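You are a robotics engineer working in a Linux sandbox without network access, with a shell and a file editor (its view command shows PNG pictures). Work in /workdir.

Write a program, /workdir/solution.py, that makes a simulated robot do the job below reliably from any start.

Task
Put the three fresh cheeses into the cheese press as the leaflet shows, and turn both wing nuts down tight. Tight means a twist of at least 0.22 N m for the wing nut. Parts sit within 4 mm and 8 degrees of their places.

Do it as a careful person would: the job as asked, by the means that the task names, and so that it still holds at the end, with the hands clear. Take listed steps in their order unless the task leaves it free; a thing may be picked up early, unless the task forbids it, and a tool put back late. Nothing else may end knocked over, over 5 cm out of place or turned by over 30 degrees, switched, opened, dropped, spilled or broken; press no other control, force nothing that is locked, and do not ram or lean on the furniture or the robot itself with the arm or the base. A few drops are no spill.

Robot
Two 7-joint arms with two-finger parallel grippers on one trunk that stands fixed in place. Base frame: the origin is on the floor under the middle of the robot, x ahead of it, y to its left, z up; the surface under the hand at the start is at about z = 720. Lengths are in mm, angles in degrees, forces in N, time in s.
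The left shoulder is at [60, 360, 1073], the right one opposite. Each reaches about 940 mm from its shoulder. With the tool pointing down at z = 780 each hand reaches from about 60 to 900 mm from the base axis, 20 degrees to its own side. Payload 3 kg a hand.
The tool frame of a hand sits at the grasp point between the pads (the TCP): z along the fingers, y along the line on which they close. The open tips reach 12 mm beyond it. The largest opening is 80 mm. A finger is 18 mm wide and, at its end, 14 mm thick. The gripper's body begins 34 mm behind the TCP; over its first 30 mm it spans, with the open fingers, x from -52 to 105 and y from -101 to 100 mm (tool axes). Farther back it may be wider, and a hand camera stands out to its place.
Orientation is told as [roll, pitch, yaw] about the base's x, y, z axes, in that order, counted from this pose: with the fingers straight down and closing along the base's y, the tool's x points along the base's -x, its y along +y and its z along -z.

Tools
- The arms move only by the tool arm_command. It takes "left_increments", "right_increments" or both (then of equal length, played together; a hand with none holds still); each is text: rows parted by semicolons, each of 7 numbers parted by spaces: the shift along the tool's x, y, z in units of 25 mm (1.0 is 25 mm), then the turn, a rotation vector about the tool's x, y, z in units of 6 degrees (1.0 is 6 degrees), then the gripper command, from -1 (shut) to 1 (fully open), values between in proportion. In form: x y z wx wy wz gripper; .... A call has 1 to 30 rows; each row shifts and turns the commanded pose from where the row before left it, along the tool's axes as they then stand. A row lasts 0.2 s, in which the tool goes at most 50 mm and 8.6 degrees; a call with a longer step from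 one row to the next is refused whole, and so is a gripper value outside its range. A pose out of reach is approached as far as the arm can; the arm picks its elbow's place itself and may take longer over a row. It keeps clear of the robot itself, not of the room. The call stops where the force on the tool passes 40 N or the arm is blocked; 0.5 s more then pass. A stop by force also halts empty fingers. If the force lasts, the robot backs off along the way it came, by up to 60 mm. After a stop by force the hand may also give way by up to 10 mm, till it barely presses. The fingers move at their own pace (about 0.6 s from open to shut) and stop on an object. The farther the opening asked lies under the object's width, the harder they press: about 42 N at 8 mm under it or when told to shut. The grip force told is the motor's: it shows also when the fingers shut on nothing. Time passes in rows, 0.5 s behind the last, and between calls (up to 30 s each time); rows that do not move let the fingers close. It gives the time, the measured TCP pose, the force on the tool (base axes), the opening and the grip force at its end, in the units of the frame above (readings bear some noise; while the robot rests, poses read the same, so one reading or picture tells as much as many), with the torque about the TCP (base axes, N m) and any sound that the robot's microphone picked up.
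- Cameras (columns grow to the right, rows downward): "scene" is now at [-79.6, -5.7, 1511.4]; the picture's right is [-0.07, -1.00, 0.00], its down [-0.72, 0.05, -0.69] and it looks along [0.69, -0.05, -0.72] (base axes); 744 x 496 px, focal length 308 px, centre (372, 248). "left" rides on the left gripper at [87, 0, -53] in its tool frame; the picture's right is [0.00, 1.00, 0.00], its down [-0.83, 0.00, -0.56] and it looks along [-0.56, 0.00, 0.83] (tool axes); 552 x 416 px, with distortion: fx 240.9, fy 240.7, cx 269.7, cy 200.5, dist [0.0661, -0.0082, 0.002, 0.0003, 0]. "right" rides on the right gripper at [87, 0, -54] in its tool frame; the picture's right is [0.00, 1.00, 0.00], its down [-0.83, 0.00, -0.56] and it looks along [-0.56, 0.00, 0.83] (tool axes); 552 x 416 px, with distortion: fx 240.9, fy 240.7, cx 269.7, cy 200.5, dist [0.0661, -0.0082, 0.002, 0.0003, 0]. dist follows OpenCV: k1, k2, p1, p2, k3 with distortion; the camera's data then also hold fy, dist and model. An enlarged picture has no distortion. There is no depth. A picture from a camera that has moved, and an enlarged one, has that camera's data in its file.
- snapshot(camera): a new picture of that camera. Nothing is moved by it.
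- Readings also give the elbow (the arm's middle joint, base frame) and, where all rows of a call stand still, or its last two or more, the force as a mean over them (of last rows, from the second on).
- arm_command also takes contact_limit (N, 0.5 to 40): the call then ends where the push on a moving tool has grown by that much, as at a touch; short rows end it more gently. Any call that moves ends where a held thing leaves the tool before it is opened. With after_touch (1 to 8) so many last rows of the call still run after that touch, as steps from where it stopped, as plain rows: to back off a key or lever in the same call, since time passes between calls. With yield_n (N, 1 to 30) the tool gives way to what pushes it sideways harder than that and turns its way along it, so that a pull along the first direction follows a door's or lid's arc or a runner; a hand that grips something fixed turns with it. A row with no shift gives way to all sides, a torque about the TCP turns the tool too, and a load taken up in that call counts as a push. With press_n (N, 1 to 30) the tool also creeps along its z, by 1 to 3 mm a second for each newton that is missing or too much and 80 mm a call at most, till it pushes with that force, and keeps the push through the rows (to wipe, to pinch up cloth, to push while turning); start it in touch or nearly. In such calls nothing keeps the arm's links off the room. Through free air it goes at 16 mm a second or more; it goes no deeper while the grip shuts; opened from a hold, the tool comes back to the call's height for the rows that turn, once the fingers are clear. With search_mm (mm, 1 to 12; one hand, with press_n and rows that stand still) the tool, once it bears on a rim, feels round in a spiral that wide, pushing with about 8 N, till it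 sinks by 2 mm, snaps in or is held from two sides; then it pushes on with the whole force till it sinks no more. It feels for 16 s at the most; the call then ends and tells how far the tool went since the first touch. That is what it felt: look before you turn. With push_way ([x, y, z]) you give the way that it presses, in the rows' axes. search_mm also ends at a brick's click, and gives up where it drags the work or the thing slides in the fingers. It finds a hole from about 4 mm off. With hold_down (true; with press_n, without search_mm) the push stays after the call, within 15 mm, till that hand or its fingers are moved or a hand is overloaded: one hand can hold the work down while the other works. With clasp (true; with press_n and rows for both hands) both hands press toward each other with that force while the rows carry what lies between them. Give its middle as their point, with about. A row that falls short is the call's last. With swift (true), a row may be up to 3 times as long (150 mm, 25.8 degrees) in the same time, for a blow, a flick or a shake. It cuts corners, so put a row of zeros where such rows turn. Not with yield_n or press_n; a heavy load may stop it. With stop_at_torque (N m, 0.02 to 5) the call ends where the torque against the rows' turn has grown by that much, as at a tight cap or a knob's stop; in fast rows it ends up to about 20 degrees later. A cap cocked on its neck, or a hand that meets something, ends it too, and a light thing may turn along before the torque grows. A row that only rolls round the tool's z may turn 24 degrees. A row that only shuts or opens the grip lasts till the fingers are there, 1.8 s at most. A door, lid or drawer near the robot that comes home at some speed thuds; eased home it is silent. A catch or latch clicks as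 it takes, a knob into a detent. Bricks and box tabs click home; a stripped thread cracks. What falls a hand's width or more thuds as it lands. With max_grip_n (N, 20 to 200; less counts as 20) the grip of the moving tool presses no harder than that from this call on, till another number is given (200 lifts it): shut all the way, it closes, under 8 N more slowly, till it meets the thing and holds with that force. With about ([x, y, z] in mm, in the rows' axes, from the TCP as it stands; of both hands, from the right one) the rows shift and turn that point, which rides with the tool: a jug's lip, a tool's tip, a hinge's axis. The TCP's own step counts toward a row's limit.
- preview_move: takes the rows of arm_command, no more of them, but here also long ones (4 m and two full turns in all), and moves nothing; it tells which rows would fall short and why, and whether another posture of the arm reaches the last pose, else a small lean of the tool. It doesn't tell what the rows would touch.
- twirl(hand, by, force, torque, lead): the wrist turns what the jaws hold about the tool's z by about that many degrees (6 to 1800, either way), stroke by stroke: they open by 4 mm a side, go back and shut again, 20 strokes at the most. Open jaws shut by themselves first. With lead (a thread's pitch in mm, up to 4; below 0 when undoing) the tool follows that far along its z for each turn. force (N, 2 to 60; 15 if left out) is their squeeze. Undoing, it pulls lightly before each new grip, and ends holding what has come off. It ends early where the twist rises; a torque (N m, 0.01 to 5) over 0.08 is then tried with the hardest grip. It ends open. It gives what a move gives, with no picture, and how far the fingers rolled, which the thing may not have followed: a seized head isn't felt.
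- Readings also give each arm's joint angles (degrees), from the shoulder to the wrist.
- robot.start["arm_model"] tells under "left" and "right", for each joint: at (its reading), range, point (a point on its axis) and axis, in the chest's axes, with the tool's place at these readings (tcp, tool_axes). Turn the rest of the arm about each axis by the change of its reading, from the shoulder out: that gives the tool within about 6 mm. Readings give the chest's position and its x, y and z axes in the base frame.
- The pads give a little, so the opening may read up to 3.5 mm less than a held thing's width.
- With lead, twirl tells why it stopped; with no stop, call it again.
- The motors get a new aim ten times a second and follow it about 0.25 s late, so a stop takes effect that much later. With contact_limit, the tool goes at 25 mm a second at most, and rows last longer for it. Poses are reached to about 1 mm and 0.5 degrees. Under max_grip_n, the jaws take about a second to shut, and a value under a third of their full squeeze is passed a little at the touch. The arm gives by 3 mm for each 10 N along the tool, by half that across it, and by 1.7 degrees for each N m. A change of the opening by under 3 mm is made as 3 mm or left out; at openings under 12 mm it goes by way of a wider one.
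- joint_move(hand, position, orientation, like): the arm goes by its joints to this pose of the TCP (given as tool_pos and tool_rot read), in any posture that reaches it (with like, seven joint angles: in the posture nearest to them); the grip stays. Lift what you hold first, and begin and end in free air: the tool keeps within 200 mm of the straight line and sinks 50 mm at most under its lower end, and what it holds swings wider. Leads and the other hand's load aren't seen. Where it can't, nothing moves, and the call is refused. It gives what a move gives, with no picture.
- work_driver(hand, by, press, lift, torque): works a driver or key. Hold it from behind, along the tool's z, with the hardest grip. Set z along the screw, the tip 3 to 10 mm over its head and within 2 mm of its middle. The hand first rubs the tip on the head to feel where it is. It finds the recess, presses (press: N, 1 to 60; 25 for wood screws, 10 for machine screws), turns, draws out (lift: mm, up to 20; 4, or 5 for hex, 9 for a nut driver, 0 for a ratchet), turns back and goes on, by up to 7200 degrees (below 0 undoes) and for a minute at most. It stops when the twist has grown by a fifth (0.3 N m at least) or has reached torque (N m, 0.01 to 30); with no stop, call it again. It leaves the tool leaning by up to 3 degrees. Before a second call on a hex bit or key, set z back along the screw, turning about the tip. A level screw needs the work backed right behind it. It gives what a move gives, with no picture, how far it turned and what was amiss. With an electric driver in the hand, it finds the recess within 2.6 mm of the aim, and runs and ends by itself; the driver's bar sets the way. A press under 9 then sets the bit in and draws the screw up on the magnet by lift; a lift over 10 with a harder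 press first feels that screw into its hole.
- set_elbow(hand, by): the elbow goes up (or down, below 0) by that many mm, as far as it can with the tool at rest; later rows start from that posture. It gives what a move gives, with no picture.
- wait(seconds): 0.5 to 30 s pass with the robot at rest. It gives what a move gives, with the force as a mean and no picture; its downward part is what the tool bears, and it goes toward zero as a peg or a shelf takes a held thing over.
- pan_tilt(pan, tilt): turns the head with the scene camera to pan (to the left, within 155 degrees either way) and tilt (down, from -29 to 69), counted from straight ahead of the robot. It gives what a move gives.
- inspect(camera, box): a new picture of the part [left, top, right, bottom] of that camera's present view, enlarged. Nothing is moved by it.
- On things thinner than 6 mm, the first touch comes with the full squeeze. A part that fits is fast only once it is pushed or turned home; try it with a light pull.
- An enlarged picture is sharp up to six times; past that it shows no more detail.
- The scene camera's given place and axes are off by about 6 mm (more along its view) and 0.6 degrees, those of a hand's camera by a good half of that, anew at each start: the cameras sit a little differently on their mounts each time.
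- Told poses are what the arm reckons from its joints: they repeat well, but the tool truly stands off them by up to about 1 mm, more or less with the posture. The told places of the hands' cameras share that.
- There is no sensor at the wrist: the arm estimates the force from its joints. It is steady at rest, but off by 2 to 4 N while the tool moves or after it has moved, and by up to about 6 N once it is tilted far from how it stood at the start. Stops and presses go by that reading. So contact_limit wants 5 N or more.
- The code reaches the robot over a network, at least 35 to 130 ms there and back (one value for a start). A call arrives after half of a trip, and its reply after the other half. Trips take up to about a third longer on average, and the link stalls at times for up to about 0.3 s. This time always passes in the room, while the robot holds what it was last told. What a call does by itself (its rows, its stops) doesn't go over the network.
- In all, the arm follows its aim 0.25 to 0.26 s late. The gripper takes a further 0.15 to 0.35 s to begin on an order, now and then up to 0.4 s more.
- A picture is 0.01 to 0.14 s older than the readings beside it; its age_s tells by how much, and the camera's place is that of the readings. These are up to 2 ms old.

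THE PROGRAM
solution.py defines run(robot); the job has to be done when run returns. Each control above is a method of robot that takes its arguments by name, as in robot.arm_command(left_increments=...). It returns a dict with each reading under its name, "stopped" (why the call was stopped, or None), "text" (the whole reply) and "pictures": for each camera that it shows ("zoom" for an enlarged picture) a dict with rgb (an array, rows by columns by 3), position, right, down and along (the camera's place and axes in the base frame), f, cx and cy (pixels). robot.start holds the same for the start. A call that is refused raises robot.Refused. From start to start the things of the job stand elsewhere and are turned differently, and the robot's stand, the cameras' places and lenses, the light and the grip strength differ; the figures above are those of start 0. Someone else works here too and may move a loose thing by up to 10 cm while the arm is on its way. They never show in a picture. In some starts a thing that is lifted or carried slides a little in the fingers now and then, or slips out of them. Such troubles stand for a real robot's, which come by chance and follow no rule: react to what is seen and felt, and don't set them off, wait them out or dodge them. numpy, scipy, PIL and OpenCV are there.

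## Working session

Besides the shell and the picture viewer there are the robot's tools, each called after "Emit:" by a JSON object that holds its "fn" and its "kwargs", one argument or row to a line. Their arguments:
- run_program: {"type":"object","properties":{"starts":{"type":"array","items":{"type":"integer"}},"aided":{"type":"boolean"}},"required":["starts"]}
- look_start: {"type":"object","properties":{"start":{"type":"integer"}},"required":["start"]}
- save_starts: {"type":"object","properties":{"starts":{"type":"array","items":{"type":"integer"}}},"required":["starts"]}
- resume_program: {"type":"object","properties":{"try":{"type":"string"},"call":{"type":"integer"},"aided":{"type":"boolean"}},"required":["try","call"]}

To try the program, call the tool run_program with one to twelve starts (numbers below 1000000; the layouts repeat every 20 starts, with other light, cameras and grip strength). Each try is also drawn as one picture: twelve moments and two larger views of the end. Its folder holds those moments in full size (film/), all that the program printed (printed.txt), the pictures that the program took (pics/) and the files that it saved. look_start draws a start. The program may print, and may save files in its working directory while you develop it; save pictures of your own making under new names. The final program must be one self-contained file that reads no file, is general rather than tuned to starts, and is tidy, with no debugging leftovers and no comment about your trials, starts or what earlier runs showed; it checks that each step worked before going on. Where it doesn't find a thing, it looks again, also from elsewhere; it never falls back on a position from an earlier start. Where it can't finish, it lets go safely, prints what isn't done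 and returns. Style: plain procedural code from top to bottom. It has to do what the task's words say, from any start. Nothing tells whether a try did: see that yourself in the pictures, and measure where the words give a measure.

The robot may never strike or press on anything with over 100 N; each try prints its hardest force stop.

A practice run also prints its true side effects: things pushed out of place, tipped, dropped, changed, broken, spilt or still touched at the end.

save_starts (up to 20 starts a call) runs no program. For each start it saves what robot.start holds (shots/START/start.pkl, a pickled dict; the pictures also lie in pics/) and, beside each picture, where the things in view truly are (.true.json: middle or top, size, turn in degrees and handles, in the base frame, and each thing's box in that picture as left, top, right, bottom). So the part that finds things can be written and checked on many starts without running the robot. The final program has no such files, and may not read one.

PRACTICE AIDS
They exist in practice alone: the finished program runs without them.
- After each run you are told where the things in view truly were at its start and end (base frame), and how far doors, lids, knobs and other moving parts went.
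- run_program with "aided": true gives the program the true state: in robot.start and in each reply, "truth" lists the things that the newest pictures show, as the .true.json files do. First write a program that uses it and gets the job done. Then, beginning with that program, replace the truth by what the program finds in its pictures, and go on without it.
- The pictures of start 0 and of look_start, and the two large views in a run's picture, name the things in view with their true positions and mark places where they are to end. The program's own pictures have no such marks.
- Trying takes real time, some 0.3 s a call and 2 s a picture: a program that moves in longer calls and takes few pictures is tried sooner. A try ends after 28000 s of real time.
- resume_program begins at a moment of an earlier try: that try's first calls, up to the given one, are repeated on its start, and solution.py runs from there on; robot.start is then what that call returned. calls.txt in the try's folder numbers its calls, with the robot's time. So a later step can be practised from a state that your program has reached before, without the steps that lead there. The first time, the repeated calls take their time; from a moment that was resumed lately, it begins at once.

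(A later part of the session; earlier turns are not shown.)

```bash
cd /workdir; cat src/p6_handle.py src/p7_steps.py
```

```text
# ---------------------------------------------------------------- choosing a grip
# A hold is the tool's pose in the frame of a part. A place is a seat on a base thing.

OPEN_BY, LET_GO_BY, STAND_OFF = 15, 10, 70
ACROSS = turn(-90 * Z) @ DOWN
HUB = turn(-22.5 * Z) @ shift(15 * Z) @ DOWN


def make_place(base, offset, entry=0.0, floor=0.0, spin_step=15):
    """Above the seat, the part first meets the base at entry, and the fingers have to stay over floor."""
    return SimpleNamespace(base=base, offset=offset, entry=entry, floor=floor, spin_step=spin_step)


def seat(place):
    return place.base.pose @ place.offset


def cheapest_first(options):
    return sorted((option for option in options if np.isfinite(option[0])), key=lambda option: option[0])


def pad_holds(drawback, frame, contacts, width, offsets):
    """Slides the pads about and keeps the holds in which they cover the points of contact."""
    found = []
    for x, z in offsets:
        hold = frame @ shift((-x, 0, -z))
        along, _, deep = apply(inv(hold), contacts).T
        margin = np.min([9 - abs(along), deep + 6, 12 - deep, (18 - abs(along) - deep) / 1.4])
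        if margin > 1:
            found.append((drawback + 3 * np.exp(-margin / 2), hold, width))
    return found


def both_ways(*angles):
    return sorted({side * angle for angle in angles for side in (1, -1)})


def nut_holds(nut):
    """Holds across the hub from its foot, across the wings' tips, on the hub's faces, and on one wing."""
    found = [(2.0, turn(tilt * Y) @ shift(4 * Z) @ DOWN, 18) for tilt in both_ways(160, 180)]
    up = nut.pose[2, :3]
    roll = np.clip(wrap(heading(up) - 90, 180), -24, 24) * (40 < lean(nut.pose) < 140)
    for skew, tilt in product({round(roll), round(roll / 2)}, both_ways(0, 20, 35, 45, 55, 67, 90, 115, 135, 160, 180)):
        corner = np.array([21, np.clip(skew / 4, -WING_HALF, WING_HALF), 0])
        frame = shift(14 * Z) @ turn(skew * Z) @ turn(tilt * X) @ ACROSS
        found += pad_holds(abs(skew) / 40, frame, [14 * Z + corner, 14 * Z - corner], 40,
                           product((0, 2.5, -2.5, 5, -5), np.arange(1, 11, 1.25)))
    for face, roll, skew in product((90, -90), both_ways(0, 10, 20), both_ways(0, 8, 16)):
        frame = shift(5.5 * Z) @ turn(roll * Z) @ turn((face + skew) * X) @ DOWN
        found += [(0.7 + abs(roll) / 25 + abs(skew) / 12, frame @ shift(-(13.5 + abs(roll) / 9) * Z), 11)]
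    for end, tilt in product((1, -1), (-20, 0, 20, 40, 60, 90, 120)):
        frame = shift((16 * end, 0, 16 - max(tilt, 0) / 25)) @ turn(end * tilt * Y) @ DOWN
        found += [(1.0, frame @ shift((-3 * end * (tilt > 100), 0, -8)), 2 * WING_HALF)]
    return [option for option in found if up @ option[1][:3, 2] < -0.45]


def holds(thing, final):
    """The ways to hold a part, as (drawback, hold, width): those that bring it to its seat, or all."""
    if thing.kind == "nut":
        return [(0, HUB, 17)] if final else nut_holds(thing)
    if thing.kind == "beam":
        ways = [(47, 0)] if final else product(both_ways(0, 47, 100, 120, 135), both_ways(0, 6, 12, 18))
        return [(abs(slant) / 10 + abs(y) / 120, shift((0, y, 9)) @ turn(slant * Y) @ shift(5.5 * Z) @ ACROSS,
                 32 + abs(slant) // 6) for y, slant in ways]
    width, heights = {"mould": (60, (52, 40)), "cheese": (51, (37, 27)), "follower": (24, (35, 28))}[thing.kind]
    ways = [(height, tilt, width) for height in heights for tilt in (0, 12, 25, 40, 55)]
    if not final:
        ways += [(heights[1], tilt, width) for tilt in (70, 90)]
        ways += [(15 if thing.kind == "mould" else 5, tilt, 2 * GIRTH[thing.kind]) for tilt in (115, 135, 160)]
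    return [(tilt / 80 + 0.8 * (height < heights[0]), shift(height * Z) @ turn(tip * Y) @ DOWN, width)
            for height, tilt, width in ways for tip in both_ways(tilt)]


def release_pose(place, hold, width):
    """Where the tool lets go of a part: as near to its seat as the fingers get."""
    pose = seat(place) @ hold
    lowest = apply(pose, hand_skin(round(width + LET_GO_BY))[0])[:, 2].min() - seat(place)[2, 3]
    return shift(max(0, place.floor - lowest) * Z) @ pose


def put_cost(hand, place, hold, width, ignore):
    """The cost of the pose in which a part is let go; it is higher where something blocks the camera's sight."""
    pose = release_pose(place, hold, width)
    cost = pose_cost(hand, pose, width + LET_GO_BY, ignore) + abs(wrap(lean(place.offset), 90)) / 25
    if np.isfinite(cost) and place.base.kind != "board":
        sight = apply(pose, np.linspace(0.4, 0.9, 9)[:, None] * world.mount[hand][:3, 3])
        cost += 1.5 * np.exp(-max(0, gaps_around(sight, ignore).min()) / 8)
    return cost


def ways_to_put(hand, hold, width, places, ignore=()):
    """(cost, place, hold) for each way to bring a part with this hold to one of the places."""
    spun = [(place, turn(spin * Z) @ hold) for place in places for spin in range(0, 360, place.spin_step)]
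    return cheapest_first((put_cost(hand, place, hold, width, ignore), place, hold) for place, hold in spun)


def ways_to_pick(hand, thing, hold, width):
    if thing.kind == "nut":
        spun = [hold, hold @ turn(180 * Z)]
    else:
        spun = [turn(spin * Z) @ hold for spin in range(0, 360, 180 if thing.kind == "beam" else 15)]
    return cheapest_first((pose_cost(hand, thing.pose @ hold, width + OPEN_BY, [thing]), hold) for hold in spun)


def clear_approach(hand, thing, hold, width):
    return all(np.isfinite(pose_cost(hand, thing.pose @ hold @ shift(-back * Z), width + OPEN_BY, [thing]))
               for back in np.linspace(15, STAND_OFF, 4))


def choose(things, places):
    """The easiest (hand, thing, hold, width) with which one of the things gets to one of the places, or None."""
    starts, options = [], []
    for thing in things if places else ():
        for (drawback, hold, width), hand in product(holds(thing, places[0].base.kind != "board"), HANDS):
            starts += [(drawback + cost, hand, thing, spun, width)
                       for cost, spun in ways_to_pick(hand, thing, hold, width)[:3]]
    for cost, hand, thing, hold, width in cheapest_first(starts)[:300]:
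        if len(options) < 16 and clear_approach(hand, thing, hold, width):
            options = cheapest_first(options + [
                (cost + more, release_pose(place, last, width), hand, thing, hold, width)
                for more, place, last in ways_to_put(hand, hold, width, places, [thing])[:1]])
    for _, release, hand, thing, hold, width in options:
        pose = thing.pose @ hold
        park(OTHER[hand])
        if in_reach(hand, [shift(120 * Z) @ pose, pose, shift(120 * Z) @ release, release]):
            return hand, thing, hold, width
    return None


# ---------------------------------------------------------------- picking and putting

def squeeze_gently(hand, width):
    """Holds a cheese with a few newtons, so that it keeps no dent."""
    asked = width - 1.4
    for attempt in range(3):
        if attempt:
            set_jaws(hand, width + 4)
        set_jaws(hand, asked)
        squeeze = command("wait", seconds=0.8)[hand + "_finger_force"]
        if squeeze > 2.8:
            break
        asked -= (4 - squeeze) / 4.5


def grip(hand, thing, width):
    if thing.kind == "cheese":
        squeeze_gently(hand, width)
    else:
        set_jaws(hand, 0, 35)
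        command("wait", seconds=0.8)
    if abs(opening(hand) - width) > 6 or not squeezing(hand):
        set_jaws(hand, width + OPEN_BY)
        move(hand, tool(hand) @ shift(-STAND_OFF * Z), 12)
        lose(thing, f"the fingers have missed the {thing.kind}")
    grasp = inv(tool(hand)) @ thing.pose
    if abs(grasp[1, 2]) < 0.1:
        grasp = turn_about(apply(grasp, HEIGHT[thing.kind] / 2 * Z),
                           turn_between(grasp[:3, 2], unit(grasp[:3, 2] * (1, 0, 1)))) @ grasp
        grasp[1, 3] = 0
    thing.hand, thing.grasp = hand, grasp


def fit_load(hand, views):
    """Measures how the held part sits in the fingers."""
    load, frame, fits = load_of(hand), tool(hand), []
    loose = load.kind == "nut" and abs(load.grasp[1, 1]) < 0.8
    spread = (2, 1, 2, 6, 6, 6) if loose else (2, 0.3, 2, 0.5, 4, 0.5)
    for sag, swing in product((0, 5, -5, 10, 16, 22), (0, 10, -10)):
        start = shift(-sag * Z) @ frame @ turn(swing * Y) @ load.grasp
        fits.append(refine(load.kind, start, views, spread, [load], axes=frame))
        if fits[0][1] > 0.6:
            break
    pose, score = max(fits, key=lambda fit: fit[1] - norm((fit[0] - load.pose)[:3, 3]) / 100)
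    if score > 0.45:
        load.pose, load.grasp = pose, inv(frame) @ pose
    return score


def look_at_load(hand):
    load = load_of(hand)
    if load.kind == "beam":
        views = [picture_of(hand, apply(tool(hand), (x, 0, -4)), radius) for x, radius in ((80, 16), (30, 200))]
    else:
        views = [picture_of(hand, middle(load.kind, load.pose) - 10 * Z, RADIUS[load.kind] + 15)]
    return views[0], fit_load(hand, views)


def still_fits(hand, thing, hold):
    """Looks at a part from where the hand stands; returns whether the hold is still good for it."""
    expected = thing.pose @ hold
    examine(thing, [picture_of(hand, middle(thing.kind, thing.pose), RADIUS[thing.kind] + 20)])
    change = inv(expected) @ thing.pose @ hold
    return (norm(change[:3, 3]) < 10 and norm(turn_of(change)) < 8
            and np.isfinite(pose_cost(hand, thing.pose @ hold, opening(hand), [thing], -0.7)))


def pick(things, places):
    """Lifts the thing that is easiest to bring to one of the places; returns the hand, or None if none is."""
    for _ in range(4):
        choice = choose(things, places)
        if choice is None:
            return None
        hand, thing, hold, width = choice
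        set_jaws(hand, width + OPEN_BY)
        travel(hand, thing.pose @ hold @ shift(-STAND_OFF * Z))
        if still_fits(hand, thing, hold):
            move(hand, thing.pose @ hold @ shift(-26 * Z), 15)
            if still_fits(hand, thing, hold):
                break
            move(hand, tool(hand) @ shift((26 - STAND_OFF) * Z), 15)
    else:
        raise Trouble(f"the {thing.kind} is seen differently at each look")
    pose = thing.pose @ hold
    settle(hand, pose @ shift(-25 * Z))
    lower = 1.5 * (thing.kind == "nut" and lean(thing.pose) > 40)
    if move(hand, shift(-lower * Z) @ pose, 2.5, contact_limit=6) and norm((tool(hand) - pose)[:3, 3]) > 3.5:
        move(hand, pose @ shift(-STAND_OFF * Z), 15)
        lose(thing, f"the fingers meet something on their way to the {thing.kind}")
    grip(hand, thing, width)
    move(hand, shift(25 * Z) @ tool(hand), 8)
    check_load(hand)
    look_at_load(hand)
    return hand


def fit_base(base, view):
    """Corrects the place of the bed or a mould by a close picture."""
    starts = [base.pose, slide(base.kind, [base.pose], view, 8)[0][1]]
    pose, score = best(refine(base.kind, start, [view], level(2, 0.05), [base]) for start in starts)
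    if score < 0.2:
        raise Trouble(f"the {base.kind} is not where it was")
    if score > 0.45:
        base.pose = pose
    return score


def fit_rods(views, spread):
    """Corrects the place of the bed by close pictures of its rods; returns whether they show them well."""
    bed = the("bed")
    starts = [bed.pose] + [shift(2.5 * bearing(way)) @ bed.pose for way in range(0, 360, 60)]
    fits = [refine("rods", start, views, spread, [bed]) for start in starts]
    pose, score = fits[0] if fits[0][1] > 0.55 else best(fits)
    if score > 0.5:
        move_bed(shift((bed.pose - pose)[2, 3] * Z) @ pose)
    return score > 0.5


def line_up(hand, place, hold):
    """Holds the part just over its place; returns the pose in which to let go of it."""
    load = load_of(hand)
    spin = hold @ load.grasp

    def poses():
        held = spin @ inv(load.grasp)
        return shift((place.entry + 9) * Z) @ seat(place) @ held, release_pose(place, held, opening(hand))

    if place.base.kind == "bed" and load.kind == "beam":
        travel(hand, shift(place.base.pose[:3, :3] @ (-40, 0, -26)) @ poses()[0])
        views = [picture_of(hand, apply(place.base.pose, (0, y, ROD_TOP - 8)), 14) for y in RODS]
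        if not fit_rods(views, (2, 2, 1, 0.001, 0.001, 0.5)):
            raise Trouble("the rods are not where they were")
        move(hand, shift(28 * Z) @ tool(hand), 10)
    travel(hand, poses()[0])
    for _ in range(3):
        view, score = look_at_load(hand)
        if place.base.kind == "board":
            return poses()[1]
        if score < 0.35:
            raise Trouble(f"the {load.kind} has shifted in the fingers")
        if load.kind in ("beam", "nut"):
            fit_rods([view], level(1, 0.001))
        else:
            fit_base(place.base, view)
        hover, release = poses()
        change = inv(tool(hand)) @ hover
        settle(hand, hover)
        if norm(change[:3, 3]) < 2 and norm(turn_of(change)) < 2:
            break
    return release


def let_go(hand):
    load_of(hand).hand = None
    set_jaws(hand, min(80, opening(hand) + LET_GO_BY))
    command("wait", seconds=0.5)
    move(hand, shift(60 * Z) @ tool(hand), 12)


def way_to(hand, places):
    """The easiest (place, hold) that the arm reaches with what it holds, or None."""
    for _, place, hold in ways_to_put(hand, inv(load_of(hand).grasp), opening(hand), places)[:12]:
        hover = shift((place.entry + 9) * Z) @ seat(place) @ hold
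        if in_reach(hand, route(hand, hover) + [release_pose(place, hold, opening(hand))]):
            return place, hold
    return None


def put(hand, places):
    """Lowers the held part onto the easiest of the places and lets go; returns whether it has."""
    load = load_of(hand)
    for _ in range(3):
        way = way_to(hand, places)
        if way is None:
            break
        release = line_up(hand, *way)
        hover, expected = tool(hand), release @ load.grasp
        move(hand, release, 2.5, contact_limit=7)
        check_load(hand)
        if way[0].base.kind != "board":
            look_at_load(hand)
        if way[0].base.kind == "board" or load.pose[2, 3] - expected[2, 3] < 3.5:
            let_go(hand)
            load.pose = respin(load.kind, seat(way[0]), load.pose)
            return True
        move(hand, hover, 5)
    return False


def free_spots(thing):
    """The best few free spots, in the board's frame: roomy ones that both hands reach."""
    board, spots = the("board"), []
    rows = (-160,) if thing.kind == "beam" else (-150, -70, 0, 70) if thing.kind == "nut" else (-70, -35, 0, 35, 70)
    for x, y in product(rows, range(-380, 381, 20)):
        offset = shift((x, y, 0 if x < -140 else 12 if x < 20 and y < -130 else 10))
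        pose = board.pose @ offset
        points = apply(pose, (fixed_edges("beam") if thing.kind == "beam" else ring(30, 0))[:, :3] * (1, 1, 0) + 6 * Z)
        room = gaps_around(points + 12 * Z, [thing, board])[1:].min(initial=40)
        if gaps_around(points, [thing]).min() > 3 and room > 12 and norm((pose - thing.pose)[:2, 3]) > 15:
            far = max(norm(pose[:2, 3] - SHOULDER[hand][:2]) for hand in HANDS)
            spots.append((far / 5 - min(room, 40), offset))
    return [offset for _, offset in cheapest_first(spots)[:12:4]]


def standing_places(thing):
    """Free places for a part to stand; it may be set down a little tipped, and then drops onto its foot."""
    board, spots = the("board"), free_spots(thing)
    if thing.kind == "beam":
        return [make_place(board, spot, floor=2, spin_step=180) for spot in spots]
    return [make_place(board, spot @ shift(GIRTH[thing.kind] * np.sin(np.radians(tip)) * Z) @ turn(tip * Y), floor=2 - tip / 3)
            for spot, tip in product(spots, (0, 12, 24))]


def lying_places(thing, tips=(90, 120)):
    """Free places for a part to lie, tipped over toward the robot."""
    places, kind = [], thing.kind
    for spot, yaw, tip in product(free_spots(thing)[:2], (-120, -90, -60), tips if kind in PARTS else ()):
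        tipped = turn(yaw * Z) @ turn(tip * X) @ shift(-HEIGHT[kind] / 3 * Z)
        lying = shift((0.5 - apply(tipped, fixed_edges(kind)[:, :3])[:, 2].min()) * Z) @ tipped
        places.append(make_place(the("board"), spot @ lying, 0, 2 - lying[2, 3], 180 if kind == "nut" else 15))
    return places


def places_aside(thing):
    """The places to set a part down in, from the best way for it to rest to the worst."""
    yield standing_places(thing)
    yield lying_places(thing)
    yield lying_places(thing, (180,))


# ---------------------------------------------------------------- the steps of the leaflet

def beyond_reach(bed):
    """By how much the farther rod stands too far for a hand that points straight down."""
    rods = [apply(bed, y * Y) for y in RODS]
    return max(norm((rod - SHOULDER[nearer_hand(rod)])[:2]) for rod in rods) - 785


def clear_beam_away():
    """Lays the beam in front of the board, while there is still room for the hand between it and the press."""
    beam = the("beam")
    if gap_to(the("bed"), beam.pose[:3, 3]) < 105:
        hand = pick([beam], standing_places(beam))
        if hand:
            set_aside(hand)


def draw_bed_near():
    """Slides the empty bed a little on its board, if a rod is out of reach."""
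    bed = the("bed")
    if beyond_reach(bed.pose) < 3:
        return
    rim = np.vstack([outline([(48, 148, z), (-48, 148, z), (-48, -148, z), (48, -148, z)], 5) for z in (8, 20, 32)])
    options = []
    for x, y, yaw in product(range(0, -41, -5), range(-30, 31, 10), range(-10, 11, 2)):
        goal = shift((x, y, 0)) @ bed.pose @ turn(yaw * Z)
        way = norm((goal - world.bed_start)[:2, 3])
        if way < 42 and gaps_around(apply(goal, rim[:, :3]), [bed]).min() > 5:
            options.append((max(beyond_reach(goal), -10) + way / 6 + abs(yaw) / 3, goal))
    grips = cheapest_first((pose_cost(hand, bed.pose @ hold, 30), hand, hold) for hand in HANDS
                           for hold in (shift((-39.5, 0, BED_TOP + 8)) @ turn(yaw * Z) @ DOWN for yaw in (90, -90)))
    if not options or not grips:
        raise Trouble("the bed cannot be drawn within reach")
    goal, (_, hand, hold) = cheapest_first(options)[0][1], grips[0]
    park(OTHER[hand])
    set_jaws(hand, 30)
    travel(hand, shift(30 * Z) @ bed.pose @ hold)
    fit_base(bed, picture_of(hand, apply(bed.pose, BED_TOP * Z), 70))
    move(hand, bed.pose @ hold, 4, contact_limit=8)
    set_jaws(hand, 0)
    move(hand, goal @ inv(bed.pose) @ tool(hand), 2.5)
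    set_jaws(hand, 28)
    move(hand, shift(60 * Z) @ tool(hand), 12)
    bed.pose = goal
    find_bed_again()


def place_for(kind, y):
    """The seat of a part, at the recess or the rod that lies y along the bed."""
    bed = the("bed")
    if kind == "mould":
        return make_place(bed, shift((0, y, RECESS_FLOOR)), BED_TOP - RECESS_FLOOR)
    if kind == "beam":
        return make_place(bed, shift(BEAM_SEAT * Z), ROD_TOP - BEAM_SEAT, -20, 180)
    if kind == "nut":
        return make_place(bed, shift((0, y, NUT_SEAT)), ROD_TOP - NUT_SEAT)
    mould = min(things_of("mould", True), key=lambda mould: norm(mould.pose[:3, 3] - apply(bed.pose, y * Y)))
    height = SEAT[kind] - SEAT["mould"]
    return make_place(mould, shift(height * Z), HEIGHT["mould"] - height, HEIGHT["mould"] - height + 2.5)


def set_aside(hand):
    if not any(put(hand, places) for places in places_aside(load_of(hand))):
        raise Trouble(f"the {hand} hand finds no place for what it holds")


def fetch(kind, place):
    """Lifts a loose part with a hold that brings it to its place; one that has dropped on the press comes first.

    A part that lies awkwardly is first stood on a free spot, or at least laid there, and gripped anew.
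    """
    parts = [part for part in things_of(kind, False) if over_bed(part.pose[:3, 3])] or things_of(kind, False)
    plain = [part for part in parts if part.kind != "nut" and lean(part.pose) < 25]
    hand = pick(plain, [place])
    if hand:
        return hand
    part = min(parts, key=lambda part: lean(part.pose))
    for _ in range(6):
        if part.kind != "beam":
            study(part)
        hand = pick([part], [place])
        if hand:
            return hand
        hand = next(filter(None, (pick([part], places) for places in places_aside(part))), None)
        if hand is None:
            break
        set_aside(hand)
    raise Trouble(f"no {part.kind} can be brought to its place")


def on_seat(pose, seated):
    return norm((pose - seated)[:3, 3]) < 3.5 and lean(pose) < 6


def sits_right(hand, part):
    """Whether the pictures show a part on its seat; if not, it is taken to be where they show it."""
    kind, seated, centre = part.kind, part.pose, middle(part.kind, part.pose)
    views = [picture_of(hand, centre, RADIUS[kind] + 20)]
    for side in (40, -40, None):
        raised = [shift(up * Z) @ seated for up in ((0,) if len(views) == 1 else range(0, 61, 6))]
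        pose, score = best(refine(kind, start, views, (2, 2, 2, 4, 4, 4), [part]) for start in raised)
        if score > 0.4 and on_seat(pose, seated):
            return True
        if side:
            way = Z + 0.5 * bearing(heading(SHOULDER[hand] - centre) + side)
            views.append(look(hand, centre, RADIUS[kind] + 30, 130 + RADIUS[kind], way))
    if score < 0.4:
        lose(part, f"the {kind} is not seen on its seat")
    part.pose = pose
    return False


def put_in(kind, y=0):
    """Brings a mould, a cheese, a follower or the beam to its seat, unless one has dropped into it."""
    place = place_for(kind, y)
    for part, recess in product(things_of(kind, False), RECESSES):
        part.placed |= on_seat(part.pose, seat(place_for(kind, recess)))
    if any(norm((part.pose - seat(place))[:3, 3]) < 10 for part in things_of(kind, True)):
        return
    hand = fetch(kind, place)
    part = load_of(hand)
    if not put(hand, [place]):
        raise Trouble(f"the {kind} does not go down to its seat")
    part.placed = sits_right(hand, part)
    if not part.placed:
        raise Trouble(f"the {kind} does not sit right")
```

```bash
cd /workdir; cat src/p8_nuts.py src/p9_main.py src/dbg.py src/e_m.py; cat dev/u7.py dev/u17.py dev/sum.py dev/lib.py
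```

```text
# ---------------------------------------------------------------- screwing the wing nuts

PITCH, PAST_WINGS, LOOSE_HEIGHT = 1.25, 52, 1.2
TWIST = 0.5


def roll(hand, by, step=22.5, **options):
    """Turns the tool about its own axis, clockwise as seen from above; returns why it stopped early, or None."""
    count = max(1, int(np.ceil(abs(by) / step)))
    poses = [turn(by * row / count * Z) for row in range(count + 1)]
    return command("arm_command", **rows_along(hand, poses), **options)["stopped"]


def roll_left(hand, pose):
    """How far the wrist can still turn clockwise."""
    return attitude(hand, pose)[2] + WRIST_TRAVEL - 20


def wound_back(hand, pose, spin_step):
    """The pose, spun about its axis so that it leaves the wrist the most room to turn clockwise."""
    spun = [pose @ turn(spin * Z) for spin in range(0, 360, spin_step)]
    return max(spun, key=lambda pose: roll_left(hand, pose) * (roll_left(hand, pose) < 2 * WRIST_TRAVEL - 38))


def over_seat(nut):
    return apply(inv(the("bed").pose), nut.pose[:3, 3])[2] - NUT_SEAT


def on_rod(nut, place):
    return norm((nut.pose - seat(place))[:2, 3]) < 4 and -4 < over_seat(nut) < place.entry + 1


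def centre_on_rod(nut, place):
    spin = heading((inv(seat(place)) @ nut.pose)[:3, 0])
    nut.pose = seat(place) @ shift(over_seat(nut) * Z) @ turn(spin * Z)


def catch_thread(hand, place):
    """Sets the held nut on a rod and turns it until a light pull no longer lifts it; returns whether it is fast."""
    nut = load_of(hand)
    for _ in range(3):
        if not on_rod(nut, place):
            pose = wound_back(hand, seat(place) @ inv(nut.grasp), 10)
            move(hand, line_up(hand, place, inv(seat(place)) @ pose), 1.5, contact_limit=5)
        for _ in range(3):
            if over_seat(nut) > 9:
                roll(hand, 30, 6, press_n=4)
        if over_seat(nut) > 11:
            roll(hand, 0, press_n=8, search_mm=2)
        if over_seat(nut) < 11:
            roll(hand, roll_left(hand, tool(hand)), 15, press_n=4, stop_at_torque=TWIST)
        check_load(hand)
        if move(hand, shift(18 * Z) @ tool(hand), 1, contact_limit=6) and over_seat(nut) < 11:
            return True
    return False


def take_hub(hand, nut):
    """Opens past the wings, winds the wrist back and grips the nut's hub, with the fingers just behind its wings."""
    pose = wound_back(hand, nut.pose @ HUB, 180)
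    if opening(hand) < PAST_WINGS - 3:
        set_jaws(hand, PAST_WINGS)
    back = roll_left(hand, tool(hand)) - roll_left(hand, pose)
    if abs(back) > 8:
        roll(hand, back)
    move(hand, pose, 5, contact_limit=10)
    set_jaws(hand, 0, 35)
    if not squeezing(hand) or opening(hand) > 24:
        leave_nut(hand)
        raise Trouble("the fingers have missed the nut's hub")


def leave_nut(hand):
    set_jaws(hand, PAST_WINGS)
    move(hand, shift(50 * Z) @ tool(hand), 12)


def stroke(hand, nut, most, step, **options):
    """Grips a nut anew and turns it on; returns how far the hand went, and whether the twist stopped it."""
    take_hub(hand, nut)
    before = tool(hand)
    stopped = roll(hand, min(most, roll_left(hand, before)), step, stop_at_torque=TWIST, **options)
    turned = roll_left(hand, before) - roll_left(hand, tool(hand))
    followed = max(0, turned - 12) if stopped else turned
    nut.pose = nut.pose @ shift(-PITCH * followed / 360 * Z) @ turn(-followed * Z)
    return turned, bool(stopped)


def run_down(hand, nut):
    """Spins a nut down to just over the beam."""
    while over_seat(nut) > LOOSE_HEIGHT:
        if stroke(hand, nut, 180, 22.5, press_n=3)[1]:
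            break


def see_on_rod(hand, nut):
    """Brings the open hand over a nut on its rod, and measures how high the nut stands and how it is turned."""
    park(OTHER[hand])
    set_jaws(hand, PAST_WINGS)
    travel(hand, shift(40 * Z) @ wound_back(hand, nut.pose @ HUB, 180))
    view = picture_of(hand, middle("nut", nut.pose), 42)
    poses = [nut.pose @ turn(spin * Z) for spin in range(-90, 90, 10)]
    pose, score = best_fit("nut", poses, [view], 12, (2, 2, 1.5, 0.1, 0.1, 5), [nut])
    if score < 0.45:
        raise Trouble("the nut is not seen on its rod")
    nut.pose = pose
    return score


def start_nut(y):
    """Brings a nut onto a rod, unless one has dropped onto it, and spins it down."""
    place = place_for("nut", y)
    if any(on_rod(nut, place) for nut in things_of("nut", True)):
        return
    nut = next((nut for nut in things_of("nut", False) if on_rod(nut, place) and lean(nut.pose) < 20), None)
    if nut:
        hand = nearer_hand(nut.pose[:3, 3])
        centre_on_rod(nut, place)
        see_on_rod(hand, nut)
        take_hub(hand, nut)
        nut.hand, nut.grasp = hand, inv(tool(hand)) @ nut.pose
    else:
        hand = fetch("nut", place)
        nut = load_of(hand)
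    if not catch_thread(hand, place):
        raise Trouble("the nut does not take the thread")
    look_at_load(hand)
    centre_on_rod(nut, place)
    nut.hand, nut.placed = None, True
    run_down(hand, nut)
    leave_nut(hand)


def tighten():
    """Turns the nuts down by turns, until neither gives way to the twist any more."""
    firm = 0
    for nut in sorted(things_of("nut"), key=lambda nut: nut.pose[1, 3]) * 10:
        hand = nearer_hand(nut.pose[:3, 3])
        see_on_rod(hand, nut)
        if over_seat(nut) > LOOSE_HEIGHT + 1:
            run_down(hand, nut)
        turned, stopped = stroke(hand, nut, 120, 4)
        firm = firm + 1 if stopped and turned < 24 and over_seat(nut) < 3 else 0
        if not stopped:
            stroke(hand, nut, 120, 4)
        leave_nut(hand)
        if firm == 2:
            return
    raise Trouble("the nuts do not come tight")


# ---------------------------------------------------------------- the job

def get_ready():
    for hand in HANDS:
        park(hand)
    for hand in HANDS:
        calibrate(hand)
    find_press()
    world.bed_start = the("bed").pose


def find_parts():
    survey()
    if missing():
        raise Trouble(f"a {missing()[0]} is not in sight")


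def recover(setbacks):
    """Empties the hands and looks for whatever has gone astray; after several setbacks, also for the press."""
    for hand in HANDS:
        if load_of(hand):
            check_load(hand)
            set_aside(hand)
    for hand in HANDS:
        park(hand)
        set_jaws(hand, 80)
    if things_of("leaflet"):
        if setbacks % 3 == 0:
            find_bed_again()
        if not things_of("beam"):
            find_beam(world.lost_at)
        for kind in missing():
            find_again(kind, world.lost_at)
        if missing():
            raise Trouble(f"a {missing()[0]} is not in sight")


def withdraw(hand):
    """Sets down what the hand still holds, and takes the hand clear of the press."""
    try:
        if load_of(hand):
            move(hand, shift((world.table + 10 - tool(hand)[2, 3]) * Z) @ tool(hand), 5, contact_limit=6)
            let_go(hand)
        park(hand)
    except Trouble as trouble:
        print(trouble)


def run(robot):
    begin(robot)
    steps = [("find the press", get_ready), ("find the parts", find_parts),
             ("clear the beam away", clear_beam_away), ("draw the bed near", draw_bed_near)]
    steps += [(f"put the {where} {kind} in", partial(put_in, kind, y)) for kind in ("mould", "cheese", "follower")
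              for where, y in (("right", RECESSES[0]), ("left", RECESSES[2]), ("middle", RECESSES[1]))]
    steps += [("put the beam on", partial(put_in, "beam"))]
    steps += [(f"start the {where} nut", partial(start_nut, y)) for where, y in zip(("right", "left"), RODS)]
    steps += [("tighten the nuts", tighten)]
    setbacks = 0
    while steps and setbacks < 10:
        try:
            if setbacks:
                recover(setbacks)
            steps[0][1]()
            steps, setbacks = steps[1:], 0
        except Trouble as trouble:
            print(f"{steps[0][0]}: {trouble}")
            setbacks += 1
    for hand in HANDS:
        withdraw(hand)
    print("Not done: " + ", ".join(name for name, _ in steps) if steps else "The press is filled and both nuts are tight.")


# ================= development aids
import pickle, time, os
np.set_printoptions(precision=2, suppress=True, linewidth=200)
LOG = []
_T0 = time.process_time()
np.set_printoptions(legacy='1.25')
def note(*a):
    with open('notes.txt', 'a') as f:
        f.write('%6.1f ' % getattr(world, 'reading', {}).get('t', 0) + ' '.join(str(x) for x in a) + '\n')
def fmt(T):
    return '%s ax %s yaw %.1f' % (T[:3, 3].round(1), T[:3, 2].round(3), heading(T[:3, 0]))
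def show(h, tag=''):
    r = world.reading
    note(tag, h, r[h+'_tool_pos'], r[h+'_tool_rot'], 'F', r[h+'_wrist_force'], 'M', r[h+'_moment'], 'w', r[h+'_gripper_width'], r[h+'_finger_force'], 'q', np.round(r[h+'_joint angles']))
_command = command
NCALL = [0]
def command(name, **a):
    q0={h:world.reading.get(h+'_joint angles') for h in HANDS}; t0=world.reading.get('t',0)
    r = _command(name, **a)
    NCALL[0] += 1
    if r.get('stopped'): note('  STOP', name, r['stopped'][:110])
    if name=='joint_move': note('  joint_move',a['hand'],np.round(q0[a['hand']]),'->',np.round(r[a['hand']+'_joint angles']),r[a['hand']+'_tool_pos'],'%.1fs'%(r['t']-t0))
    if name=='arm_command':
        for h in HANDS:
            q=r[h+'_joint angles']
            if h+'_increments' in a and (abs(q[0])>90 or abs(q[2])>70): note('  POSTURE',h,np.round(q),r[h+'_tool_pos'])
        if 'out of reach' in r['text']: note('  SHORT',[l for l in r['text'].split('\n') if 'out of reach' in l][0][:200])
    if 'truth' in r and r.get('pictures'): world.truth = r['truth']
    return r
_make_view = make_view
def make_view(picture, pose):
    v = _make_view(picture, pose); v.raw = {k: picture[k] for k in ('f', 'cx', 'cy')}; return v
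_picture_of = picture_of
def picture_of(camera, point, radius):
    v = _picture_of(camera, point, radius)
    v.index = len(LOG)
    LOG.append(dict(v.raw, png=cv2.imencode('.png', v.rgb)[1], pose=v.pose, hands=v.hands, camera=camera, point=np.array(point), radius=radius,
                    truth=getattr(world, 'truth', None), t=world.reading['t'], things=[(t.kind, t.pose.copy(), t.placed, t.hand) for t in world.things], mount=world.mount[camera]))
    return v
def dump():
    pickle.dump(LOG, open('log.pkl', 'wb'))
    note('cpu', round(time.process_time() - _T0), 'calls', NCALL[0], 'pics', len(LOG))
def true_of(name):
    return [t for t in getattr(world, 'truth', []) if name in t['name']]
NAME={'bed':'bed','beam':'beam','board':'draining','leaflet':'leaflet','mould':'mould','cheese':'fresh','follower':'follower','nut':'nut'}
def terr(kind,pose):
    c=middle(kind,pose); ts=true_of(NAME[kind])
    if not ts: return ''
    t=min(ts,key=lambda t:norm(c[:2]-t['centre'][:2])); return 'ERR %s tilt %.1f/%s'%((c-t['centre']).round(1),lean(pose),t.get('tilt'))
def traced(name, fn):
    f=globals()[name]
    def g(*a,**k):
        pre=fn[0](*a,**k) if isinstance(fn,tuple) else None
        r=f(*a,**k)
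        note(name, fn[1](pre,r,*a,**k) if isinstance(fn,tuple) else fn(r,*a,**k))
        return r
    globals()[name]=g
def dd(a,b):
    c=inv(a)@b; return '%s %s'%((b-a)[:3,3].round(1),turn_of(b@inv(a)).round(1))
traced('examine',(lambda t,v:t.pose.copy(),lambda p,r,t,v:'%s #%d %.2f d %s %s'%(t.kind,v[0].index,r,dd(p,t.pose),terr(t.kind,t.pose))))
traced('fit_load',(lambda h,v:load_of(h).pose.copy(),lambda p,r,h,v:'#%d %.2f d %s %s'%(v[0].index,r,dd(p,load_of(h).pose),terr(load_of(h).kind,load_of(h).pose))))
traced('fit_base',(lambda t,v:t.pose.copy(),lambda p,r,t,v:'%s %.2f d %s %s'%(t.kind,r,dd(p,t.pose),terr(t.kind,t.pose))))
traced('choose',lambda r,t,p:'%s->%s none cpu %.0f'%(t and t[0].kind,p and (p[0].base.kind,round(lean(p[0].offset))),time.process_time()-_T0) if r is None else '->%s %s %s at %s lean %.0f hold %s %.0f w %s %s cpu %.0f'%((p[0].base.kind,round(lean(p[0].offset))),r[0],r[1].kind,r[1].pose[:3,3].round(),lean(r[1].pose),r[2][:3,3].round(),180-lean(r[2]),r[3],att(r[0],r[1].pose@r[2]),time.process_time()-_T0))
traced('grip',lambda r,h,t,w:'%.1f %.1f'%(opening(h),world.reading[h+'_finger_force']))
traced('line_up',lambda r,h,p,o:att(h,r))
traced('sits_right',lambda r,h,t:'%s %s'%(r,terr(t.kind,t.pose)))
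def save(tag):
    pickle.dump(dict(ncall=NCALL[0],**{k:v for k,v in vars(world).items() if k not in('robot','reading')}),open(tag+'.pkl','wb')); note('SAVE',tag,'call',NCALL[0])
def restore(robot,path):
    d=pickle.load(open(path,'rb')); NCALL[0]=d.pop('ncall'); vars(world).update(d); world.robot=robot; world.reading=robot.start
    for l in world.lens.values():
        if 'size' not in l: l['size']=np.array(l['rgb'].shape[1::-1]); l['rgb']=None
    if 'left_tool_pos' not in robot.start: command('wait',seconds=.5)
def att(h,p):
    s,y,r=attitude(h,p); return 'sw %.0f,%.0f roll %.0f'%(s[0],s[1],r)
traced('fit_rods',(lambda v,s:the('bed').pose.copy(),lambda p,r,v,s:'%.2f d %s'%(r,dd(p,the('bed').pose))))
traced('catch_thread',lambda r,h,p:'%s h %.1f'%(r,over_seat(load_of(h))))
def brief(h):
    r=world.reading; return '%s F %s w %s'%(r[h+'_tool_pos'],r[h+'_wrist_force'],r[h+'_gripper_width'])
traced('stroke',lambda r,h,n,m,s,**k:'%s %.0f %s h %.1f %s'%(h,r[0],r[1],over_seat(n),brief(h)))
traced('see_on_rod',(lambda h,n:n.pose.copy(),lambda p,r,h,n:'%.2f d %s h %.1f %s'%(r,dd(p,n.pose),over_seat(n),terr('nut',n.pose))))
traced('find_bed_again',(lambda:the('bed').pose.copy(),lambda p,r:'d %s %s beyond %.0f'%(dd(p,the('bed').pose),terr('bed',the('bed').pose),beyond_reach(the('bed').pose))))
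traced('find_press',lambda r:'%s beam %s beyond %.0f'%(terr('bed',the('bed').pose),terr('beam',the('beam').pose),beyond_reach(the('bed').pose)))
traced('survey',lambda r:'missing %s'%missing())
traced('find_again',lambda r,k,p:'%s missing %s'%(k,missing()))
traced('find_on_press',lambda r,k,p:'%s %.2f %s'%(k,r,[terr(k,t.pose) for t in things_of(k)[-1:]]))
traced('find_beam',lambda r,p:'%.2f %s'%(r,terr('beam',the('beam').pose)))
_follow=follow
def follow(hand,path,**k):
    n=len(path); a=tool(hand)[:3,3]; r=_follow(hand,path,**k)
    if r and 'left the tool' in r: note('  SLIP',hand,load_of(hand) and load_of(hand).kind,'rows',n,'from',a.round(),'at',tool(hand)[:3,3].round(),'to',path[-1][:3,3].round(),'F',world.reading[hand+'_finger_force'],world.reading['text'][-150:].replace('\n',' ') if 'thud' in world.reading['text'] else '')
    e=world.reading[hand+'_elbow']
    if e[2]<950: note('  LOW ELBOW',hand,e,tool(hand)[:3,3].round())
    return r
_print=print
def print(*a): note('PRINT',*a); _print(*a)
def staged(name):
    f=globals()[name]
    def g(*a):
        tag='%s_%s_%d'%(name,'_'.join(str(x) for x in a),NCALL[0]); save(tag); note('real %.0f'%(time.time()-_W0))
        return f(*a)
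    globals()[name]=g
_W0=time.time()
for _n in ('put_in','start_nut','tighten','recover','draw_bed_near','clear_beam_away'): staged(_n)
_run=run
def run(robot):
    try: _run(robot)
    finally: dump(); note('real %.0f'%(time.time()-_W0))
exec(open('/workdir/dev/lib.py').read())
from multiprocessing import Pool
import time
offline()
F=pickle.load(open('fixed.pkl','rb')); C=pickle.load(open('cands.pkl','rb'))
def flat(p,z): return shift((*p[:2,3],z))@turn(heading(p[:3,0])*Z)
def setup(r):
    world.things=[make_thing(k,flat(p,z)) for k,p,z in zip(('bed','beam','board','leaflet'),F[r],(730,742,720,720))]
    world.middle=the('board').pose; bed=the('bed').pose
    the('beam').pose=bed@shift(112*Z); the('beam').placed=True
    for k in SEAT:
        for y in RECESSES:
            t=make_thing(k,bed@shift((0,y,SEAT[k]))); t.placed=True; world.things.append(t)
    world.things+=[make_thing(c['kind'],c['q']) for c in C if c['r']==r and c['k']<PARTS[c['kind']] and c['kind']=='nut']
def rest(nut):
    pts=fixed_edges('nut')[:,:3]
    for i in range(3): nut.pose=shift(-gaps_around(apply(nut.pose,pts),things_of('nut')).min()*Z)@nut.pose
def desc(c):
    if not c: return '-'
    h,t,hold,w=c; p=t.pose@hold
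    g=gaps_around(apply(p,hand_skin(round(w+OPEN_BY))[0]),[t]).min()
    own=gap_to(t,apply(p,hand_skin(round(w+OPEN_BY))[0])).min()
    return '%s w%.0f sw%2.0f g%.1f o%.1f'%(h[0],w,180-lean(p),g,own)
def plan(nut):
    o=''; place=place_for('nut',-128); t0=time.process_time()
    for i in range(5):
        c=choose([nut],[place])
        if c: return o+' FINAL %s %.0fs'%(desc(c),time.process_time()-t0)
        c=choose([nut],standing_places(nut)) or choose([nut],lying_places(nut))
        if not c: return o+' STUCK %.0fs'%(time.process_time()-t0)
        w=(ways_to_put(c[0],c[2],c[3],standing_places(nut),[nut]) or ways_to_put(c[0],c[2],c[3],lying_places(nut),[nut]))[0]
        tip=lean(w[1].offset); o+=' | %s >%.0f'%(desc(c),tip)
        s=seat(w[1]); spin=heading((inv(s)@release_pose(w[1],w[2],c[3])@inv(c[2]))[:3,0])
        nut.pose=(s if tip>45 else flat(s,s[2,3]))@turn(spin*Z); rest(nut)
    return o+' LOOP'
def job(r):
    setup(r); out=[]
    board=the('board')
    for nut in things_of('nut'):
        rest(nut); up=nut.pose[2,:3]
        o='%s b%s tilt %3.0f roll %3.0f yawz %4.0f'%(r[-3:],apply(inv(board.pose),middle('nut',nut.pose)).round(),lean(nut.pose),wrap(heading(up)-90,180),heading(nut.pose[:3,2]))
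        out.append(o+plan(nut)); 
        world.things=[t for t in world.things if t is not nut]
    return '\n'.join(out)
if __name__=='__main__':
    with Pool(2) as p:
        for o in p.imap(job,list(F)): print(o,flush=True)
exec(open('/workdir/dev/lib.py').read())
import time
L=load('037*start42'); lstate('037*start42','recover',3); 
for i in (132,137):
    fake(L,i); T=tool('right')@shift(26*Z)
    world.things=[]
    for k,pose,pl,h in L[i]['things']:
        t=make_thing(k,pose.copy()); t.placed=pl; world.things.append(t)
    for back in (26,10,0): print(i,back,gaps_around(forearm_skin('right',T@shift(-back*Z))).round())
# all logged poses: least forearm gap
import glob
for r in sorted(glob.glob('/workdir/runs/03[47]*')):
    L=pickle.load(open(r+'/log.pkl','rb')); lstate(r.split('/')[-1],'put_in',0); o=[]
    for i,p in enumerate(L):
        if p['camera']=='scene' or len(p['things'])<5: continue
        fake(L,i); world.things=[]
        for k,pose,pl,h in p['things']:
            t=make_thing(k,pose.copy()); t.placed=pl; t.hand=h; world.things.append(t)
        T=tool(p['camera']); T=T@shift(26*Z) if not load_of(p['camera']) else T
        f=forearm_skin(p['camera'],T)
        if len(f) and gaps_around(f).min()<15: o.append((i,round(gaps_around(f).min()),att(p['camera'],T)))
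    print(r[-11:],o)
L=load('037*start55'); lstate('037*start55','recover',1)
views=[toview(L[i]) for i in range(103,107)]; print([L[i]['radius'] for i in range(103,107)]); rough=L[107]['things'][-1][1]; print(fmt(rough))
for floor in (0,10,22): 
    p,s=refine('beam',shift((*rough[:2,3],720+floor))@turn(heading(rough[:3,0])*Z),views,level(4,2)); print(fmt(p),s)
import sys,glob,re
for d in sorted(glob.glob('/workdir/runs/%s*'%sys.argv[1]),key=lambda d:int(d.split('start')[-1])):
    try: L=open(d+'/notes.txt').read().split('\n')
    except: continue
    print('==',d.split('/')[-1],L[-3][:60],L[-2][7:])
    low=0
    for l in L:
        if 'LOW ELBOW' in l or 'POSTURE' in l:
            low+=1
            if low<3: print(l[:150])
            continue
        bad=False
        m=re.search(r'ERR \[([^\]]*)\]',l)
        if m:
            e=[float(x) for x in m.group(1).split()]
            if 'bed' in l or 'find_press' in l: e[2]+=56
            if max(abs(x) for x in e)>4: bad=True
        m=re.match(r'\s*[\d.]+ (examine \w+ #\d+|fit_load #\d+|fit_base \w+|fit_rods|see_on_rod) ([\d.]+)',l)
        if m and float(m.group(2))<0.5: bad=True
        if bad or 'SHORT' in l or 'find_on' in l or 'PRINT' in l or 'SLIP' in l or 'False ERR' in l or 'catch_thread False' in l or 'find_beam' in l or 'find_again' in l or ('STOP' in l and not re.search('as much as was asked|torque grew|left the tool',l)) or "missing ['" in l: print(l[:190])
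import glob,pickle,sys
for _f in sorted(glob.glob('/workdir/src/p[0-9]*.py')): exec(compile(open(_f).read(),_f,'exec'))
np.set_printoptions(precision=2,suppress=True,linewidth=200)
world.things=[]; world.table=720.; world.middle=shift((770,0,720))
def rundir(r):
    return sorted(glob.glob(f'/workdir/runs/{r}*'))[0]
def load(r): return pickle.load(open(rundir(r)+'/log.pkl','rb'))
def rgb(p): return cv2.imdecode(p['png'],1)
def toview(p):
    v=make_view(dict(p,rgb=rgb(p)),p['pose']); v.hands=p['hands']; return v
def gain(im): return np.clip(im*(240/np.percentile(im,99.5)),0,255).astype(np.uint8)
def draw(im,v,kind,pose,col=(255,0,255),ignore=()):
    e=facing_edges(kind,pose,v)
    for q in project(v,apply(pose,e[:,:3])):
        if np.abs(q).max()<2000: cv2.circle(im,tuple(int(z) for z in np.round(q*16)),18,col,-1,cv2.LINE_AA,4)
def mont(ims,cols,out='/workdir/a.png',size=(400,300),labels=None):
    o=[cv2.resize(im,size,interpolation=cv2.INTER_AREA) for im in ims]
    for im,l in zip(o,labels or []): cv2.putText(im,str(l),(4,16),0,.5,(255,255,0),1,cv2.LINE_AA)
    while len(o)%cols: o.append(np.zeros_like(o[0]))
    cv2.imwrite(out,np.vstack([np.hstack(o[i:i+cols]) for i in range(0,len(o),cols)])[:,:,::-1])
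def fmt(T): return '%s ax %s yaw %.1f' % (T[:3, 3].round(1), T[:3, 2].round(3), heading(T[:3, 0]))
def state(r,tag):
    d=pickle.load(open(rundir(r)+'/'+tag+'.pkl','rb')); vars(world).update(d)
def fake(L,i):
    "readings as at picture i"
    r={'t':L[i]['t']}
    for h,(fr,w) in zip(HANDS,L[i]['hands']):
        T=inv(fr); r[h+'_tool_pos']=T[:3,3]; r[h+'_tool_rot']=Rotation.from_matrix((T@DOWN)[:3,:3]).as_euler('xyz',degrees=True); r[h+'_gripper_width']=w
    world.reading=r
def att(h,p):
    s,y,r=attitude(h,p); return 'sw %.0f,%.0f roll %.0f'%(s[0],s[1],r)
def first(r,pre):
    fs=sorted(glob.glob(rundir(r)+'/'+pre+'*.pkl'),key=lambda f:int(f[:-4].split('_')[-1])); return fs
def lstate(r,pre,i=0):
    f=first(r,pre)[i]; d=pickle.load(open(f,'rb')); vars(world).update(d)
def offline():
    global in_reach,park
    in_reach=lambda h,g:True
    park=lambda h:None
world.mount={h:shift((87,0,-53)) for h in HANDS}
```

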